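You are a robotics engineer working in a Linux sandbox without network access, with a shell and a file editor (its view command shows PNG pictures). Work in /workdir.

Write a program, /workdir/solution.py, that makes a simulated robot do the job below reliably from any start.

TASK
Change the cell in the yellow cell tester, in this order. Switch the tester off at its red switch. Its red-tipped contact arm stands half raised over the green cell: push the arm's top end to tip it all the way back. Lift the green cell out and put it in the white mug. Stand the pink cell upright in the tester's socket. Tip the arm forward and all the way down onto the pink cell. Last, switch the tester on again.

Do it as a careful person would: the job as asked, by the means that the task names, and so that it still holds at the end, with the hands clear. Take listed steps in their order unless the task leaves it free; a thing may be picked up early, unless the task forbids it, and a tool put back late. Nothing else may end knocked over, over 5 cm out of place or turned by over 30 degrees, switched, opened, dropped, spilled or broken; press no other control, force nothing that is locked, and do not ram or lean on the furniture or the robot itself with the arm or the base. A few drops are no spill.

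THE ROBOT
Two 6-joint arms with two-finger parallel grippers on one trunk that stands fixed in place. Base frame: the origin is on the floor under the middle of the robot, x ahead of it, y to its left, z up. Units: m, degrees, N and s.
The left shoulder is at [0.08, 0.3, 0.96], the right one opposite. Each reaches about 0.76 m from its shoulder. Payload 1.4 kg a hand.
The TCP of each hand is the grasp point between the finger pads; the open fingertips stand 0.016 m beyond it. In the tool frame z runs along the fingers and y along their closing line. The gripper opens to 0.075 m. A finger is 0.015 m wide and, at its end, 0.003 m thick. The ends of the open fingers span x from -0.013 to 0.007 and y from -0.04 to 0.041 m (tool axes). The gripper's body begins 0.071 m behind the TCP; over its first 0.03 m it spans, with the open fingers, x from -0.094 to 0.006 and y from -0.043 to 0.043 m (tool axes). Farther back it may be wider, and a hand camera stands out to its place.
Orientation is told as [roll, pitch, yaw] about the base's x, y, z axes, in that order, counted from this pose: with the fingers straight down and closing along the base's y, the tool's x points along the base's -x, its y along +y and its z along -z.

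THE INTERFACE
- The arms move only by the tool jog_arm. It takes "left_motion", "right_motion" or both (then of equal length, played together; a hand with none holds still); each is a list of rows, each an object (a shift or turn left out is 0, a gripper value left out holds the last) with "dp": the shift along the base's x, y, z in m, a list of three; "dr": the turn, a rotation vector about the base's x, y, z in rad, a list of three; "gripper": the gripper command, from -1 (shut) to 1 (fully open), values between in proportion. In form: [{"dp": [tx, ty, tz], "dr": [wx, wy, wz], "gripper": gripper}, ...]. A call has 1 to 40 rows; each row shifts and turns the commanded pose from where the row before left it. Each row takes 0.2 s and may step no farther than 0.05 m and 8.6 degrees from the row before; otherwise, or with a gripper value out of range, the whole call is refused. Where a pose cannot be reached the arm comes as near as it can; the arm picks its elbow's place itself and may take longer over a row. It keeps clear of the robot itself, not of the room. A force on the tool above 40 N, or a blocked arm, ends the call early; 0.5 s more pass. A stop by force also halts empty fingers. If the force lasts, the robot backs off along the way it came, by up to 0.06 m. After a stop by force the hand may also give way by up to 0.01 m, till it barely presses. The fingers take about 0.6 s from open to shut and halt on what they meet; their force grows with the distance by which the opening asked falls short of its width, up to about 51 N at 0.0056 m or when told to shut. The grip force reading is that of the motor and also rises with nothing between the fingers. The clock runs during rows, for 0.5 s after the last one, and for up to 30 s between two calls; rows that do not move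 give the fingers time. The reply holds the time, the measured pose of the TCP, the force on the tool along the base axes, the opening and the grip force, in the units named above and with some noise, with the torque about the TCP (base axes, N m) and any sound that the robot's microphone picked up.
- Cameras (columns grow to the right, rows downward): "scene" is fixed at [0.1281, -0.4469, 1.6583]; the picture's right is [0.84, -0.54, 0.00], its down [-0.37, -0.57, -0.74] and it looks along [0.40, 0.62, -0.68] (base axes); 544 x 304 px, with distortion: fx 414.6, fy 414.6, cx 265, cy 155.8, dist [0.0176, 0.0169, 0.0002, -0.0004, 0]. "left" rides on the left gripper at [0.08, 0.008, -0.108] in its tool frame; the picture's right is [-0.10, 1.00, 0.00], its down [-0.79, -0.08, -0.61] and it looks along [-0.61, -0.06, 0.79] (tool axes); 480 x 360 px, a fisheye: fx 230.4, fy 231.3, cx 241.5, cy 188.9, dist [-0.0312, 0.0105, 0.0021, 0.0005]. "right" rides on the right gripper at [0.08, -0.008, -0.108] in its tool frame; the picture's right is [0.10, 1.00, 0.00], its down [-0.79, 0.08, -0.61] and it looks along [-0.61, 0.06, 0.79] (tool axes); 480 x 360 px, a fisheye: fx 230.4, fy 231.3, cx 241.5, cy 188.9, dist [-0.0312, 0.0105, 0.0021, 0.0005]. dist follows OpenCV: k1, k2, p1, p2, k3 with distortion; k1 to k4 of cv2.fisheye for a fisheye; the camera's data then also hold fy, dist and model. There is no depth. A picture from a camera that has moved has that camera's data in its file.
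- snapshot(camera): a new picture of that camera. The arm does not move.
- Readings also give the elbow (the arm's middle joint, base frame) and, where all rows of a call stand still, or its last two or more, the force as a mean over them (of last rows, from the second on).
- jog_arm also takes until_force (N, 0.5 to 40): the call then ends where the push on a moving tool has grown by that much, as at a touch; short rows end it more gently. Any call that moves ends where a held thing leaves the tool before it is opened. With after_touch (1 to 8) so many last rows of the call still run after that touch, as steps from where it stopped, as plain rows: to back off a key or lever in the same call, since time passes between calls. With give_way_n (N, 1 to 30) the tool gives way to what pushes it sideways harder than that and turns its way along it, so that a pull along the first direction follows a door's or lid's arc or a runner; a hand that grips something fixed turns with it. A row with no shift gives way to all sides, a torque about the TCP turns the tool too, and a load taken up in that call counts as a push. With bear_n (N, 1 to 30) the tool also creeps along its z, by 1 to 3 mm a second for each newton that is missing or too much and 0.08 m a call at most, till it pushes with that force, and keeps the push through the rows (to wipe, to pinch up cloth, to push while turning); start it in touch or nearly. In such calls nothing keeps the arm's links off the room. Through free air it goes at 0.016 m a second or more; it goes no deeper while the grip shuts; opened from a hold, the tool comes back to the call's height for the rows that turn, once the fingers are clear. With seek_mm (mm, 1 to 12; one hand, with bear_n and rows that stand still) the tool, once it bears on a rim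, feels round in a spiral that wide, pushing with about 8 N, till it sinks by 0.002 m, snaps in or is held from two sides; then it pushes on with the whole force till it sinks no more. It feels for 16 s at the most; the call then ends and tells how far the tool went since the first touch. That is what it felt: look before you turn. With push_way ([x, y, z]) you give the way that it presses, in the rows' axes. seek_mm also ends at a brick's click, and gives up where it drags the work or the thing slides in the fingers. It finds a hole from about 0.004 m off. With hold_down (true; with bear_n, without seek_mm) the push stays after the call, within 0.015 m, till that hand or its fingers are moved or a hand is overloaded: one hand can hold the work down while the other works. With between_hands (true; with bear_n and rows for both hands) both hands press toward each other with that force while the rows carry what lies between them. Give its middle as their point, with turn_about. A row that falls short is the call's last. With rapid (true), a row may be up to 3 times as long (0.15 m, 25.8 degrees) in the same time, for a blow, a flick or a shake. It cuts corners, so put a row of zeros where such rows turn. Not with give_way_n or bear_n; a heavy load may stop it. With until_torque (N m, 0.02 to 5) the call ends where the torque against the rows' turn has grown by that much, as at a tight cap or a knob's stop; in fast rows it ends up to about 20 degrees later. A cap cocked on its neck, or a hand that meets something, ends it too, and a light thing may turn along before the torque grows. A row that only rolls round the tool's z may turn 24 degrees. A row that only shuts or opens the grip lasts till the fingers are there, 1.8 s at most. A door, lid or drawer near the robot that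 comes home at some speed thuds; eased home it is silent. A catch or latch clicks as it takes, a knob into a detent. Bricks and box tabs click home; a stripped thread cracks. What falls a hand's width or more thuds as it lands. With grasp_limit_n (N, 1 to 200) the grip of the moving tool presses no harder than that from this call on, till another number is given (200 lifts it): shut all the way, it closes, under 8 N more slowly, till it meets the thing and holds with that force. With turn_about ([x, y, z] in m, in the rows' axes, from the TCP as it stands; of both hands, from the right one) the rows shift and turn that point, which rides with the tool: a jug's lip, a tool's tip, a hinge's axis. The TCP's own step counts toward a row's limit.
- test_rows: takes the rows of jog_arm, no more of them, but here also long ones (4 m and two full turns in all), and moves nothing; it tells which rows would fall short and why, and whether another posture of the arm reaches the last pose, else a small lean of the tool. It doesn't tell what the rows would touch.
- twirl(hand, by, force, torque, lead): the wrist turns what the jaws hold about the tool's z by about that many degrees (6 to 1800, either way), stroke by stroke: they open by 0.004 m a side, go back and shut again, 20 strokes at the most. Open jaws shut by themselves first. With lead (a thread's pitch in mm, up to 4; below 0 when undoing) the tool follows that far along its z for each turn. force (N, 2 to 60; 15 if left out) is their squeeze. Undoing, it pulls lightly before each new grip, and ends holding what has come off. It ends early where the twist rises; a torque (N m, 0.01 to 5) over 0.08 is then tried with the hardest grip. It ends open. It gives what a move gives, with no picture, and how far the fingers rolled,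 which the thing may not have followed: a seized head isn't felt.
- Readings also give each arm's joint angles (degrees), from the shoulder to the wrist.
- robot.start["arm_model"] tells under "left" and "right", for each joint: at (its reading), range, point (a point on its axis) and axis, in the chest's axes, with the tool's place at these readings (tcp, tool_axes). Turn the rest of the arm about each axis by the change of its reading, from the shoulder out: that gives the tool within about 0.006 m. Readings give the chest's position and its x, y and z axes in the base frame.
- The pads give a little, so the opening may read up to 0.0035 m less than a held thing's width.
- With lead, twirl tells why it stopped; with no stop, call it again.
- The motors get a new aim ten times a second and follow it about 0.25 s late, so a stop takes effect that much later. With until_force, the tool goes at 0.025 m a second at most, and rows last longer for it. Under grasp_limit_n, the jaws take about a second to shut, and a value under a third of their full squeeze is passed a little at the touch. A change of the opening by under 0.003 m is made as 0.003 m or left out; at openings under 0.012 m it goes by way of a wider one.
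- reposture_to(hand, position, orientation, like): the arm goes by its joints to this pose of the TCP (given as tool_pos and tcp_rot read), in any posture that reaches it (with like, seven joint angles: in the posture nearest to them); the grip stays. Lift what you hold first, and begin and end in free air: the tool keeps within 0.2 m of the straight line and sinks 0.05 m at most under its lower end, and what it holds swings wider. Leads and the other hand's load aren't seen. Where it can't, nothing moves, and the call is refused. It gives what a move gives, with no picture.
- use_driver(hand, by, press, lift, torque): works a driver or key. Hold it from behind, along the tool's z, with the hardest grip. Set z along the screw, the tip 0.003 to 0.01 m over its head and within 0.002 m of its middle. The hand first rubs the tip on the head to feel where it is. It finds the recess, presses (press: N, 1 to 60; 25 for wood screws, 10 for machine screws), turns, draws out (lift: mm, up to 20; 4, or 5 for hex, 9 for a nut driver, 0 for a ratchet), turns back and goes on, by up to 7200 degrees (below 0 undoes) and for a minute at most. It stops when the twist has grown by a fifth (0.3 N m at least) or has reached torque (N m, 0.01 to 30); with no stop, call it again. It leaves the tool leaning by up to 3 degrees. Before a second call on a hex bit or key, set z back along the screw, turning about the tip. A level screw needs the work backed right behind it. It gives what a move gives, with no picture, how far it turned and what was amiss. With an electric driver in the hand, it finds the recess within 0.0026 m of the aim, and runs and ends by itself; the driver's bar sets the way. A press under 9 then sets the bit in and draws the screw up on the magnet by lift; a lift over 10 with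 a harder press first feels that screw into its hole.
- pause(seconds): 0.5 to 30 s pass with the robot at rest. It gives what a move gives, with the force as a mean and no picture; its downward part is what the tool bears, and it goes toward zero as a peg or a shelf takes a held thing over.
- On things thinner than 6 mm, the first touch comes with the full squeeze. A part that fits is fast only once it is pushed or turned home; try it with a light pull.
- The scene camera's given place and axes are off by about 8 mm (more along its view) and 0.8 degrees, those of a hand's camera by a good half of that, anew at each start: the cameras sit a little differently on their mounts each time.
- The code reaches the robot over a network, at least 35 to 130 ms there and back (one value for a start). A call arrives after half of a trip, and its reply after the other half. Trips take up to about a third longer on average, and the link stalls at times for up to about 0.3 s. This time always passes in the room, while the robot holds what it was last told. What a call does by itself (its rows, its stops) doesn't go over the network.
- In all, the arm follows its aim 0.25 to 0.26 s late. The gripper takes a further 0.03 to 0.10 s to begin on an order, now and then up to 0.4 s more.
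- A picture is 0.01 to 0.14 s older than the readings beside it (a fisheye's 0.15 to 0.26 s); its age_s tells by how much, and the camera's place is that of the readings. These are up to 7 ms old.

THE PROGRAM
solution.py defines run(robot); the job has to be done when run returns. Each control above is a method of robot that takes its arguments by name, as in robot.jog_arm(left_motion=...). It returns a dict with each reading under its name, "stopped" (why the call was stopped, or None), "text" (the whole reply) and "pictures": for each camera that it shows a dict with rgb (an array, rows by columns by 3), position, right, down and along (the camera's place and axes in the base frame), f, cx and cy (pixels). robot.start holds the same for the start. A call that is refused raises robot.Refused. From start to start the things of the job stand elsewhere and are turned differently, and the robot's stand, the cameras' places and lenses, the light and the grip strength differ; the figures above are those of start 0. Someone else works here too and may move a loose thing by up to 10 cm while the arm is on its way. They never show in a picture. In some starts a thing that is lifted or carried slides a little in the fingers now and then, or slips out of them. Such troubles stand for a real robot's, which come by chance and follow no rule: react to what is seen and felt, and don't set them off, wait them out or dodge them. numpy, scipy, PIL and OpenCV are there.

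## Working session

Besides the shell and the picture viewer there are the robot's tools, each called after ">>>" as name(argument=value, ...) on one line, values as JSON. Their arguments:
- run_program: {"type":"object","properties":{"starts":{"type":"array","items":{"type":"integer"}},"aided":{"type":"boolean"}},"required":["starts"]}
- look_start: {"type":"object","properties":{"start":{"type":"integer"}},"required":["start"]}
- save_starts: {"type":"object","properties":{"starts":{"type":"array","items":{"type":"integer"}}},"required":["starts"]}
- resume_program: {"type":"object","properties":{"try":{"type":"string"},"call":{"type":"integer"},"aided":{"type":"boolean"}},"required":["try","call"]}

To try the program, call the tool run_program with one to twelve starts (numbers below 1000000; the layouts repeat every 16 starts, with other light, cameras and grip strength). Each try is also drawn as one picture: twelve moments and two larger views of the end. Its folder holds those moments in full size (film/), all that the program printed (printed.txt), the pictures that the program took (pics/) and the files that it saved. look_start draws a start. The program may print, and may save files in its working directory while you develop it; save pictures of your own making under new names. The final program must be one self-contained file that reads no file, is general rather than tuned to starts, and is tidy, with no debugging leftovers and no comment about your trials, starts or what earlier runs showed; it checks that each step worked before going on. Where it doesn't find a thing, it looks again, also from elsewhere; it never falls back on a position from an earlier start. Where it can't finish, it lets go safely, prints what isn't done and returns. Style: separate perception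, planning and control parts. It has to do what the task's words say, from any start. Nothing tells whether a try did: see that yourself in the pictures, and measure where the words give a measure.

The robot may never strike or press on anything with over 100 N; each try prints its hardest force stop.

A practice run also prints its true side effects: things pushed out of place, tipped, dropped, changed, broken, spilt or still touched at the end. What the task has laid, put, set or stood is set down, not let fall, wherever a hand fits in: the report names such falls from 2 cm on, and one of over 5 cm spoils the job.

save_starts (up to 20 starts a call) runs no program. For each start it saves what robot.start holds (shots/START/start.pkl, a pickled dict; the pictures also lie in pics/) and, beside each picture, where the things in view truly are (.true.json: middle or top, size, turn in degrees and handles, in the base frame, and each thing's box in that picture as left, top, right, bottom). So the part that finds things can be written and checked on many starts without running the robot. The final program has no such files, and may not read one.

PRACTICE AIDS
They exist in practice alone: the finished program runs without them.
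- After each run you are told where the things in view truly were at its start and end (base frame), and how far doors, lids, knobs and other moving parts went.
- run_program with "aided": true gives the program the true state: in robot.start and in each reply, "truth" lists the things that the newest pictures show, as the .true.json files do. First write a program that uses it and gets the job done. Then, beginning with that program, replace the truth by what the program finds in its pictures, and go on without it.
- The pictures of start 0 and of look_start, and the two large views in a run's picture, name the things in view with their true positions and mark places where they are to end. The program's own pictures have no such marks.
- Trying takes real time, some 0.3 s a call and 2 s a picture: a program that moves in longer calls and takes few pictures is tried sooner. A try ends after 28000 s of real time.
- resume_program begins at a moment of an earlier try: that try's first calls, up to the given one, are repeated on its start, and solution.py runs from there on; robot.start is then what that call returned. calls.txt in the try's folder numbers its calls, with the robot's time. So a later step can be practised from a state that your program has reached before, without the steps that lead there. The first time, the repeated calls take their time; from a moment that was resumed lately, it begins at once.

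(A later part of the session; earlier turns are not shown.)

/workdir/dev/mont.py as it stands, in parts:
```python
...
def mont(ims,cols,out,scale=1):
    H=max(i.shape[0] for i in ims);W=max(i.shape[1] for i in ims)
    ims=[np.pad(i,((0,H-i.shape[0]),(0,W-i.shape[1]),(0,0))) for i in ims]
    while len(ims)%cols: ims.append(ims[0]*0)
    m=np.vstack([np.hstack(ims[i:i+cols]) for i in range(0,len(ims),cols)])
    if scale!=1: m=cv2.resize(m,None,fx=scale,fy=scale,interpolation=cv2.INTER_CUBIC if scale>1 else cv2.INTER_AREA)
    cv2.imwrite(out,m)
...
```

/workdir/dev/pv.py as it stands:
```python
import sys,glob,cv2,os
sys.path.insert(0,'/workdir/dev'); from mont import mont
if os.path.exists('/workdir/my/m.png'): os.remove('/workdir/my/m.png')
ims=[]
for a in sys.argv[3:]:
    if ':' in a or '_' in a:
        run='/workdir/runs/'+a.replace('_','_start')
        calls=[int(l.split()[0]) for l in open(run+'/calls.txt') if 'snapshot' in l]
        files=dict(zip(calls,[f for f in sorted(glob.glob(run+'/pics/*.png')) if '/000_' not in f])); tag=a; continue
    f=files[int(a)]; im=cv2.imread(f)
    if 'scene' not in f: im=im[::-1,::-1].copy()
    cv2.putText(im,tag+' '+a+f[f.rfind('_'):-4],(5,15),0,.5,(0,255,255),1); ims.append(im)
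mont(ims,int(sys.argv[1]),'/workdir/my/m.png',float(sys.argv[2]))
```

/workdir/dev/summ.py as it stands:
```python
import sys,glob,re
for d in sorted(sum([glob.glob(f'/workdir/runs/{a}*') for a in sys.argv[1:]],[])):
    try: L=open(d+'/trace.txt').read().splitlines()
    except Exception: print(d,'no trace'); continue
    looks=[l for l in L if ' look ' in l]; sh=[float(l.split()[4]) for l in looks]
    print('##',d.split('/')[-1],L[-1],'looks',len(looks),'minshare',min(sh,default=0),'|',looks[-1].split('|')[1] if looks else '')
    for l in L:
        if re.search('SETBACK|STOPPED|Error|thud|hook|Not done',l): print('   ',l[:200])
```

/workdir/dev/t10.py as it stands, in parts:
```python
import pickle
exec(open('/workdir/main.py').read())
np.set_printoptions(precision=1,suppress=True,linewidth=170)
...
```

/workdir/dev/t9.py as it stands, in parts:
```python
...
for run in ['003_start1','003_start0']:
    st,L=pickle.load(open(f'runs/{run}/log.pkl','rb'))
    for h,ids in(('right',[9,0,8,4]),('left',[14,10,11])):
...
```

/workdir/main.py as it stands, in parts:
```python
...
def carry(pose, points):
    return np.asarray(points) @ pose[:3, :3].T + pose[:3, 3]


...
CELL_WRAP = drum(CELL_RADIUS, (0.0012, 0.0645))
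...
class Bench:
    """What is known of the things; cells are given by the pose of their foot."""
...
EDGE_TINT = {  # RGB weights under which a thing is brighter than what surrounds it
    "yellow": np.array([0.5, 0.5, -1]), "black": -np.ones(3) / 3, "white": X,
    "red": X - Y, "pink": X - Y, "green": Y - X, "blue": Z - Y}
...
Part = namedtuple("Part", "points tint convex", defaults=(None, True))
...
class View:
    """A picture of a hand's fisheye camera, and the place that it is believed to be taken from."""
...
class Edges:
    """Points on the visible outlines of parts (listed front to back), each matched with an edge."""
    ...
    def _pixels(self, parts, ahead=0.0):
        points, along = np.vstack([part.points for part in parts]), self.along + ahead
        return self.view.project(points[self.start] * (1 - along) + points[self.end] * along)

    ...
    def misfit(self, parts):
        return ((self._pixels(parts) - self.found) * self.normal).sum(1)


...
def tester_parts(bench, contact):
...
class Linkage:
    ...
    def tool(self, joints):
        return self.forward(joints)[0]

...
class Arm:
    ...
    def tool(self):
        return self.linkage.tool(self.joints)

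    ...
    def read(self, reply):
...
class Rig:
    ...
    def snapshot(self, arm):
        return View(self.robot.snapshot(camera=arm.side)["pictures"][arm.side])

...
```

```bash
cd /workdir; ls runs; python3 dev/summ.py 007 008
```

```text
002_start0
003_start0
003_start1
005_start2
005_start3
006_start0
007_start1
007_start10
007_start2
007_start7
## 007_start1 [123] end 13:25:33 572 s real 13 cpu looks 42 minshare 0.8 |  switch=44.0 arm=0.3 c613,-160,873/90 m615,-178,907 c629,-31,943 c550,160,893
## 007_start10 [50] end 13:20:02 242 s real 8 cpu looks 23 minshare 0.07 |  switch=-0.0 arm=100.0 c431,-253,1075/42 m665,-78,907 c575,345,893 c600,260,893
    [39] SETBACK the green cell is not seen in the hand
    [44] SETBACK the green cell is not seen in the hand
    [47] SETBACK the green cell is not seen in the hand
    [50] SETBACK the green cell is not seen in the hand
## 007_start2 [128] end 13:25:53 592 s real 13 cpu looks 46 minshare 0.64 |  switch=44.0 arm=0.3 c625,-157,896/33 m615,-178,907 c629,-29,943 c550,160,893
    [42] SETBACK the green cell is not seen in the hand
## 007_start7 [170] end 13:28:52 772 s real 18 cpu looks 59 minshare 0.05 |  switch=44.0 arm=0.3 c625,-102,897/32 m611,-123,907 c632,19,943 c550,210,893
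    [50] SETBACK the mug is not where it was
    [151] SETBACK the display does not show the switch's new state
```

```bash
cd /workdir; tr() { awk -v a=$2 -v b=$3 '{n=substr($1,2)+0} n>=a&&n<=b' runs/$1/trace.txt | cut -c1-165; echo; }; tr 007_start10 33 44; tr 007_start2 37 60;  tr 007_start7 44 53;  tr 007_start7 141 156
```

```text
[33] travel r [-43.5  -8.3 113.8] h11 p80 gap [-0.1  1.   0.4] 0.3 F[-4.2 -4.3  0.7]
[34] look r 43 0.11 [ 4.  -4.1  3.6] 3.8 | switch=-0.0 arm=100.0 c680,70,943 m665,-78,907 c575,345,893 c600,260,893
[35] slide r [  0.   0. 106.] h11 p80 gap [-0.3  0.3  1. ] 0.3 F[-7.9 -4.7 -0.7]
[36] look r 33 0.07 [-8.8 -2.  -2.8] 1.0 | switch=-0.0 arm=100.0 c680,70,943 m665,-78,907 c575,345,893 c600,260,893
[37] grip r 0 0.0168
[38] slide r [  0.8  -0.4 150.2] h11 p80 gap [ 0.9 -0.7 10.7] 1.0 F[-1.8 -1.3 -2.2]
[39] look r 23 0.09 [-9.5 -0.9 -2.3] 2.0 | switch=-0.0 arm=100.0 c680,69,976/2 m665,-78,907 c575,345,893 c600,260,893
[39] cell green None
[39] SETBACK the green cell is not seen in the hand
[40] slide r [-20.1   0.3 179.5] h11 p79 gap [-0.3  0.7 10.5] 1.3 F[ 7.5  5.4 -0.2]
[41] look l 132 0.92 [ 0.3 -0.6  0.2] 0.6 | switch=-0.0 arm=100.0 c661,66,1005/3 m665,-78,907 c575,345,893 c600,260,893
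[42] travel r [-240.8 -320.6  225.7] h23 p37 gap [-0.1  1.2  1.8] 0.4 F[3.9 1.  1. ]
[43] look r 101 0.83 [-0.5  0.2 -1.4] 0.6 | switch=-0.0 arm=100.0 c431,-253,1075/42 m665,-78,907 c575,345,893 c600,260,893
[43] find white None
[43] find white [ -16.8 -131.8    2.4] 43 0.86
[43] find pink [-104.   275.5   -0.5] 28 1.00
[43] find pink [-110.1  268.8    0.1] 13 0.93
[43] find blue [-80.8 189.3   0.3] 16 0.59
[43] find blue [-85.1 181.    0.2] 17 1.00
[43] measure contact 99.7
[43] ===== put the green cell in the mug
[44] look r 104 0.86 [ 0.3  0.3 -0.7] 0.1 | switch=-0.0 arm=100.0 c431,-253,1075/42 m665,-78,907 c575,345,893 c600,260,893
[44] cell green None
[44] SETBACK the green cell is not seen in the hand

[38] settle 4 gap [-0.2 -0.8 -0.1] 0.7 F[1.3 1.9 0.7]
[39] look r 403 0.92 [ 1.  -1.4 -1.1] 0.1 | switch=-0.0 arm=100.0 c630,-30,943 m615,-178,907 c507,56,893 c550,160,893
[40] grip r 0 0.0173
[41] slide r [  1.5  -0.5 150.2] h5 p61 gap [2.2 1.3 7.3] 1.1 F[-6.  -3.5 -1.7]
[42] look r 200 0.95 [-0.   0.7 -0.2] 0.2 | switch=-0.0 arm=100.0 c628,-32,980/1 m615,-178,907 c507,56,893 c550,160,893
[42] cell green None
[42] SETBACK the green cell is not seen in the hand
[43] slide r [-20.7  -1.1 182.7] h5 p60 gap [ 0.  -0.5  3.4] 0.5 F[-2.7 -2.9 -3. ]
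[44] look l 113 0.81 [-0.2  0.4  0.6] 0.1 | switch=-0.0 arm=100.0 c608,-32,1017/1 m615,-178,907 c507,56,893 c550,160,893
[45] travel r [-194.2 -218.   228.5] h23 p40 gap [ 0.9  0.1 -0.2] 0.5 F[3.  1.6 2.1]
[46] look r 153 0.94 [2.1 0.5 0.3] 1.4 | switch=-0.0 arm=100.0 c428,-250,1070/18 m615,-178,907 c507,56,893 c550,160,893
[46] find white None
[46] find white None
[46] find pink [-122.8   84.8   -0.1] 21 0.81
[46] find pink [-121.4   89.1   -0.2] 22 0.96
[46] find blue [-87.6 193.4  -1.3] 16 0.59
[46] find blue None
[46] measure contact 99.9
[46] ===== put the green cell in the mug
[47] look r 151 0.94 [ 0.4  0.  -0.5] 0.1 | switch=-0.0 arm=100.0 c428,-250,1070/18 m615,-178,907 c507,56,893 c550,160,893
[47] cell green [-213.  -224.3  178.6] tilt [18.7  6.3] moved [-1.2 -1.7  1.7]
[48] travel r [ -37.9 -127.7  175.4] h14 p50 gap [-1.1 -1.1 -0.8] 0.3 F[-2.8 -1.5  0.9]
[49] look r 228 0.89 [-1.9 -2.8  1.5] 0.8 | switch=-0.0 arm=100.0 c586,-161,1014/7 m615,-178,907 c507,56,893 c550,160,893
[49] cell green [ -51.  -132.7  122.5] tilt [10.   2.7] moved [ 1.3  0.3 -2.7]
[49] find white [ -15.2 -129.1   -0.6] 65 0.97
[50] slide r [  -8.8 -127.4  164.9] h14 p50 gap [1.4 0.5 1.9] 0.8 F[-6.6 -1.4 -2.6]
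[51] look r 203 0.82 [-0.7  2.  -0.2] 0.1 | switch=-0.0 arm=100.0 c614,-157,999/7 m615,-178,907 c507,56,893 c550,160,893
[51] cell green [ -22.1 -129.3  107.3] tilt [8.7 2.7] moved [ 1.   0.3 -0.3]
[51] find white [ -15.6 -129.2   -0.3] 71 0.97
[52] slide r [  -5.9 -126.8   88.2] h14 p40 gap [-0.8  1.6 -1. ] 0.5 F[-6.8 -1.5 -1.9]
[53] settle 1 gap [-0.4 -0.6 -2.2] 0.4 F[-0.3 -0.1 -0.4]
[54] slide r [  -5.9 -126.8   73.2] h14 p40 gap [-0.6  0.3 -3.5] 0.3 F[5.7 1.3 0.9]
[55] press 1 gap [ 0.5 -0.2  0.9] 0.2 F[3.1 0.7 0.6] along -0.9
[56] grip r 0.0219 0.0222
[57] slide r [  -5.9 -126.8  133.2] h14 p50 gap [-1.4  0.4  0.8] 0.3 F[4.4 0.8 0.3]
[57] ===== stand the pink cell in the socket
[58] grip r 0.046 0.0462
[59] travel r [-150.3   66.1   77.6] h38 p55 gap [ 0.  -1.3 -1.3] 0.6 F[0.6 0.7 1.7]
[60] look r 264 0.98 [-1.4  0.1  0.8] 0.5 | switch=-0.0 arm=100.0 c625,-157,896/33 m615,-178,907 c507,56,893 c550,160,893
[60] find pink [-124.5   85.     1. ] 60 0.97

[44] settle 7 gap [ 0.8 -0.9 -1. ] 1.4 F[-1.8 -1.5  0.2]
[45] look r 354 0.83 [ 0.6 -0.4 -0.2] 0.1 | switch=-0.0 arm=100.0 c630,20,943 m615,-128,907 c578,143,893 c550,210,893
[46] grip r 0 0.0173
[47] slide r [ -0.1   0.6 151.7] h8 p66 gap [ 0.3  1.3 14.3] 1.4 F[ 5.7  4.4 -0.1]
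[48] look r 251 0.98 [-1.  -0.  -1.4] 0.3 | switch=-0.0 arm=100.0 c628,19,972/2 m615,-128,907 c578,143,893 c550,210,893
[48] cell green [-3.3 -2.3 79.9] tilt [1.5 1.6] moved [-0.6 -0.2  0.6]
[49] travel r [ -42.2 -129.9  177.7] h17 p55 gap [0.4 1.2 4.8] 0.8 F[4.4 2.2 1. ]
[50] look r 204 0.83 [ 5.  -0.6  2.2] 1.3 | switch=-0.0 arm=100.0 c588,-113,1012/11 m611,-123,907 c578,143,893 c550,210,893
[50] cell green [ -48.1 -136.2  120. ] tilt [9.4 4.1] moved [ 0.5  0.1 -0.4]
[50] find white None
[50] SETBACK the mug is not where it was
[51] slide r [ -37.6 -131.7  245.2] h17 p55 gap [ 0.7  0.3 -2.7] 0.1 F[-6.2 -1.9 -3.3]
[52] look l 138 0.90 [-3.   0.6 -0.1] 0.9 | switch=-0.0 arm=100.0 c586,-115,1083/11 m611,-123,907 c578,143,893 c550,210,893
[53] travel r [-201.3 -261.6  233.2] h22 p41 gap [ 1.8  0.5 -2.3] 0.2 F[3.3 0.8 1.7]

[142] press 3 gap [-0.2 -0.1  1.1] 0.4 F[-3.4  0.2  0.7] along 0.7
[143] SOUND heard click
[143] slide l [-131.6   52.5   79.4] h-13 p57 gap [-0.9  0.6  0.2] 0.3 F[ 3.7 -0.9 -0.5]
[144] look l 62 0.25 [-13.2  -1.5   1.2] 1.3 | switch=-0.0 arm=0.3 c625,-102,897/32 m611,-123,907 c631,19,943 c550,210,893
[145] look r 122 0.85 [ 0.3 -1.   0.1] 0.2 | switch=-0.0 arm=0.3 c625,-102,897/32 m611,-123,907 c631,19,943 c550,210,893
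[145] measure lever None
[145] lit False
[145] lit False
[146] travel l [-179.8  228.2  221. ] h-26 p42 gap [ 1.4 -0.1 -1. ] 0.2 F[ 1.1 -1.3 -1.9]
[147] travel r [-131.7  -27.7  149.3] h52 p45 gap [ 0.7 -0.4 -0.4] 0.5 F[-5.4 -2.9 -1.8]
[148] look r 272 0.91 [-4.9  0.7 -1.2] 0.4 | switch=-0.0 arm=0.3 c625,-102,897/32 m611,-123,907 c631,19,943 c550,210,893
[148] measure lever None
[148] lit False
[149] travel r [-204.5 -266.5  232. ] h20 p41 gap [ 0.5  0.3 -0.2] 0.2 F[3.6 0.8 2.7]
[150] travel l [-142.7   88.3  146.8] h-39 p45 gap [ 0.1 -0.4  4. ] 0.8 F[-0.2  0.5  0.7]
[151] look l 72 0.34 [-19.1   4.3  -3. ] 2.3 | switch=-0.0 arm=0.3 c625,-102,897/32 m611,-123,907 c631,19,943 c550,210,893
[151] measure lever None
[151] lit False
[151] lit False
[151] SETBACK the display does not show the switch's new state
[152] slide l [-142.8   88.7  212.8] h-41 p45 gap [-0.3 -0.2 -1.5] 0.2 F[-4.8  2.1 -3.2]
[153] travel l [-179.8  228.2  221. ] h-26 p42 gap [1.7 0.3 0.1] 0.2 F[ 3.1 -1.   2.4]
[154] look l 32 0.22 [ 2.6 -4.5  5.3] 1.8 | switch=-0.0 arm=0.3 c625,-102,897/32 m611,-123,907 c631,19,943 c550,210,893
[155] look r 130 0.90 [4.  0.9 1.7] 0.7 | switch=-0.0 arm=0.3 c625,-102,897/32 m611,-123,907 c631,19,943 c550,210,893
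[155] find white None
[155] find white [ -17.5 -125.9    1.6] 54 0.96
[155] find blue [-54.4 173.4   0.1] 18 0.67
[155] find blue [-82.  187.9  -0. ] 15 0.79
[155] measure contact None
[155] ===== switch the tester on
[155] grip l 0 0.0
[156] travel l [-145.1   52.6   67.7] h-13 p55 gap [ 0.   1.  -0.4] 0.2 F[-0.5  0.9  1.7]
```

```bash
cd /workdir; tr() { awk -v a=$2 -v b=$3 '{n=substr($1,2)+0} n>=a&&n<=b' runs/$1/trace.txt | grep -v "find\|cell " | cut -c1-110; echo; }; tr 007_start10 15 32;  tr 007_start7 132 141; tr 007_start7 156 170; grep -h "look" runs/007_start2/trace.txt | awk '{print $1,$NF=="" ? "" : $(NF-3), $(NF-1)}' | sed -n '24,46p' | tr '\n' ';'; python3 dev/pv.py 4 0.8 007_10 34 36 39 43 007_2 42 46 007_7 48 50 144 151 154 155
```

```text
[15] slide l [-114.4   47.9  101. ] h-9 p46 gap [-0.9  0.9  0.9] 0.3 F[ 4.9 -1.7  0.3]
[16] look l 239 0.96 [ 1.   2.2 -0.1] 0.2 | switch=-0.0 arm=44.7 c680,70,943 m665,-78,907 c575,345,893 c600,26
[17] look r 104 0.83 [ 1.   1.3 -0.1] 0.4 | switch=-0.0 arm=44.7 c680,70,943 m665,-78,907 c575,345,893 c600,26
[17] measure lever 26.0
[17] lit False
[17] lit False
[17] ===== tip the contact arm back
[17] grip l 0 0.0
[18] travel l [-72.6   9.8 166. ] h-10 p75 gap [ 1.6 -0.7  1.8] 0.8 F[ 4.2 -1.5  0.7]
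[19] look l 239 0.97 [-1.6  1.3  0.8] 0.5 | switch=-0.0 arm=44.7 c680,70,943 m665,-78,907 c575,345,893 c600,26
[19] measure contact 45.1
[20] slide l [-30.1   2.4 153.7] h-10 p75 gap [-0.2  0.1 -0.2] 0.2 F[-5.2  1.4 -0.7]
[21] look l 257 0.97 [-1.3 -2.8  0.2] 0.3 | switch=-0.0 arm=44.7 c680,70,943 m665,-78,907 c575,345,893 c600,26
[23] settle 2 gap [0.9 0.3 0.4] 0.2 F[ 3.2 -1.3 -0.2]
[24] look l 256 0.96 [ 0.1  0.2 -0.5] 0.2 | switch=-0.0 arm=44.7 c680,70,943 m665,-78,907 c575,345,893 c600,26
[26] slide l [ 28.6   2.4 182. ] h-10 p75 gap [ 0.5  1.  -2.2] 0.1 F[-7.6  2.7 -0.9]
[27] press 1 gap [ 1.4  0.9 -2.2] 0.1 F[-8.2  1.  -1. ] along 1.8
[28] slide l [-20.5   9.  196.8] h-10 p75 gap [-0.8  1.   0.8] 0.2 F[ 6.5 -1.3  1.6]
[29] look l 105 0.89 [ 1.   2.6 -1. ] 0.1 | switch=-0.0 arm=100.0 c680,70,943 m665,-78,907 c575,345,893 c600,2
[30] look r 106 0.88 [ 0.5  0.3 -0.1] 0.3 | switch=-0.0 arm=100.0 c680,70,943 m665,-78,907 c575,345,893 c600,2
[30] measure contact 100.1
[31] travel l [-242.6  180.9  224.6] h-18 p39 gap [ 2.1  0.6 -0. ] 0.3 F[ 3.3 -1.1  2.4]
[32] grip r 0.046 0.047

[132] look l 240 0.77 [ 2.2 -0.8  0.1] 0.7 | switch=-0.0 arm=0.3 c625,-102,897/32 m611,-123,907 c631,19,943 c5
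[134] settle 2 gap [ 0.2 -0.8  1.5] 1.0 F[-0.1  0.1 -2. ]
[135] look l 217 0.69 [6.4 1.1 0.4] 1.3 | switch=-0.0 arm=0.3 c625,-102,897/32 m611,-123,907 c631,19,943 c550,
[137] settle 2 gap [ 1.2 -0.7  1.1] 1.7 F[ 0.3 -0.5 -0.4]
[138] look l 110 0.39 [-0.8 -3.2  3.4] 2.3 | switch=-0.0 arm=0.3 c625,-102,897/32 m611,-123,907 c631,19,943 c5
[139] slide l [-91.8  44.2  59.2] h-13 p55 gap [5.2 0.7 6.6] 1.3 F[-6.6  1.1  0. ]

[156] travel l [-145.1   52.6   67.7] h-13 p55 gap [ 0.   1.  -0.4] 0.2 F[-0.5  0.9  1.7]
[157] look l 12 0.05 [-2.8  0.9  4.4] 0.4 | switch=-0.0 arm=0.3 c625,-102,897/32 m611,-123,907 c631,19,943 c55
[158] slide l [-109.2   44.3   41.9] h-13 p55 gap [-1.8  0.6 -4.1] 0.4 F[-3.3  1.1  0.8]
[159] look l 111 0.38 [-2.6 -3.7  2.7] 3.0 | switch=-0.0 arm=0.3 c625,-102,897/32 m611,-123,907 c631,19,943 c5
[160] settle 1 gap [ 0.5 -0.2 -1.1] 0.5 F[0.6 0.3 0.9]
[161] look l 107 0.41 [-1.9 -3.8  2.7] 3.0 | switch=-0.0 arm=0.3 c625,-102,897/32 m611,-123,907 c631,19,943 c5
[162] slide l [-91.8  44.3  59.2] h-13 p55 gap [ 4.6 -0.2  5.9] 1.7 F[-4.8  1.8 -0.6]
[166] press 4 gap [-3.6  0.7 -4.3] 1.4 F[-4.1  1.8  0.5] along -5.5
[167] SOUND heard click
[167] slide l [-128.9   51.9   83.7] h-13 p58 gap [0.9 0.  2.2] 0.4 F[ 3.5 -1.2 -0.8]
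[168] look l 166 0.55 [ 9.8  0.2 -2.1] 3.1 | switch=44.0 arm=0.3 c625,-102,897/32 m611,-123,907 c632,19,943 c5
[169] look r 121 0.85 [ 1.2 -0.9  0.2] 0.3 | switch=44.0 arm=0.3 c625,-102,897/32 m611,-123,907 c632,19,943 c5
[169] measure lever None
[169] lit True
[169] lit True
[170] travel l [-179.8  228.2  221. ] h-26 p42 gap [ 1.2  0.1 -2.5] 0.2 F[-0.8 -1.6 -1.8]
[170] end 13:28:52 772 s real 18 cpu

awk: fatal: cannot open file `runs/\n/trace.txt' for reading: No such file or directory
```

View /workdir/my/m.png

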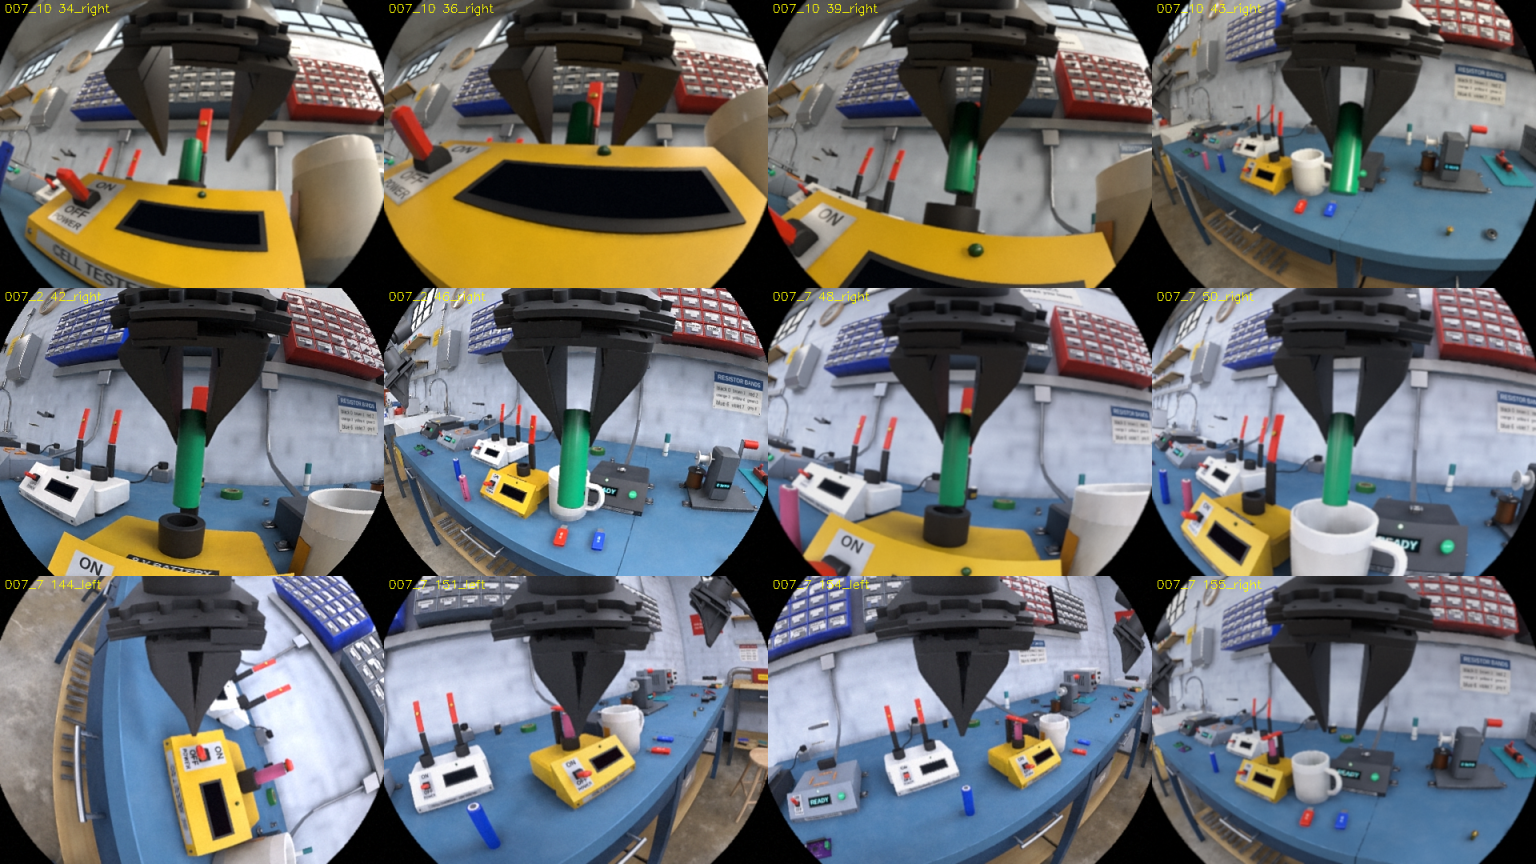

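```bash
cd /workdir; cat > dev/off.py <<'E'
import pickle,sys,glob,time
sys.path.insert(0,'/workdir/dev'); from mont import mont
exec(open('/workdir/main.py').read())
np.set_printoptions(precision=1,suppress=True,linewidth=170)
_C={}
def load(run):
    if run not in _C:
        st,L,V=pickle.load(open('/workdir/runs/'+run.replace('_','_start')+'/log.pkl','rb'))
        R={n:r for n,_,_,r in L}
        for v in V: v['pic']=R[v['n']]['pictures'][v['side']]; v['truth']=R[v['n']].get('truth'); v['run']=run
        _C[run]=(st,L,{v['n']:v for v in V})
    return _C[run]
def mk(run,n,tool=None):
    r=load(run)[2][n]; v=View(r['pic']); v.hidden=r['hidden'].copy(); tool=r['tool'] if tool is None else tool
    v.pose=tool@r['mount']; b=Bench(**{k:x for k,x in r['bench'].items() if k in Bench.__dataclass_fields__}); return v,b,r
def draw(v,r,parts,reach=2,S=2,label=''):
    im=cv2.resize(r['pic']['rgb'][:,:,::-1],None,fx=S,fy=S,interpolation=cv2.INTER_CUBIC)
    e=Edges(v,parts,reach); px=e._pixels(parts); m=e.misfit(parts)
    for p,w,d in zip(px,e.weight,m):
        cv2.circle(im,tuple(np.round((p+.5)*S-.5).astype(int)),2,(255,128,0) if w==0 else (0,255,0) if abs(d)<1 else (0,0,255),-1)
    im=im[::-1,::-1].copy(); cv2.putText(im,f"{r['run']} {r['n']} {label}",(5,25),0,.8,(0,255,255),2); return im
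def show(ims,cols,scale): mont(ims,cols,'/workdir/my/m.png',scale)
E
cat > dev/t11.py <<'E'
exec(open('/workdir/dev/off.py').read())
ims=[]
for run,n in [('007_7',132),('007_7',135),('007_10',34)]:
    v,b,r=mk(run,n); ims.append(draw(v,r,tester_parts(b,b.contact),3))
for run,n in [('007_10',39),('007_10',43),('007_2',42)]:
    v,b,r=mk(run,n); ims.append(draw(v,r,[Part(carry(r['tool']@r['load'],CELL_WRAP),EDGE_TINT['green'])],3))
show(ims,3,.65)
for n in range(124,133):
    V=load('007_7')[2]
    if n in V: print(n,V[n]['side'],V[n]['tool'][:3,3]*1e3)
E
python3 dev/t11.py; grep -A3 "^\[12[6-9]\|^\[13[01]" runs/007_start7/trace.txt | cut -c1-100 | head -14
```

```text
127 left [-66.6  14.7 163.4]
128 right [-199.7 -268.3  233.8]
130 left [-144.4   49.2   65.6]
132 left [-106.1   43.4   41.5]
[126] slide l [-67.4  11.3 163.9] h-12 p65 gap [ 0.9 -1.3  0.8] 0.5 F[ 4.7 -2.2 -0.3]
[127] look l 247 0.94 [1.6 2.1 0.3] 0.9 | switch=-0.0 arm=0.3 c625,-102,897/32 m611,-123,907 c631,19
[128] look r 120 0.84 [ 0.4 -0.7 -0.1] 0.2 | switch=-0.0 arm=0.3 c625,-102,897/32 m611,-123,907 c631
[128] measure contact 1.4
[128] ===== switch the tester on
[128] grip l 0 0.0
[129] travel l [-145.1   52.5   67.7] h-13 p55 gap [ 0.2  0.3 -1.3] 0.3 F[ 3.7 -1.4 -1.2]
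[130] look l 269 0.99 [ 0.8 -3.  -3.4] 4.7 | switch=-0.0 arm=0.3 c625,-102,897/32 m611,-123,907 c631
[131] slide l [-109.2   44.2   41.9] h-13 p55 gap [-0.8  0.   0.5] 0.3 F[-4.4  1.3  0.2]
[132] look l 240 0.77 [ 2.2 -0.8  0.1] 0.7 | switch=-0.0 arm=0.3 c625,-102,897/32 m611,-123,907 c631
[134] settle 2 gap [ 0.2 -0.8  1.5] 1.0 F[-0.1  0.1 -2. ]
[135] look l 217 0.69 [6.4 1.1 0.4] 1.3 | switch=-0.0 arm=0.3 c625,-102,897/32 m611,-123,907 c631,19
```

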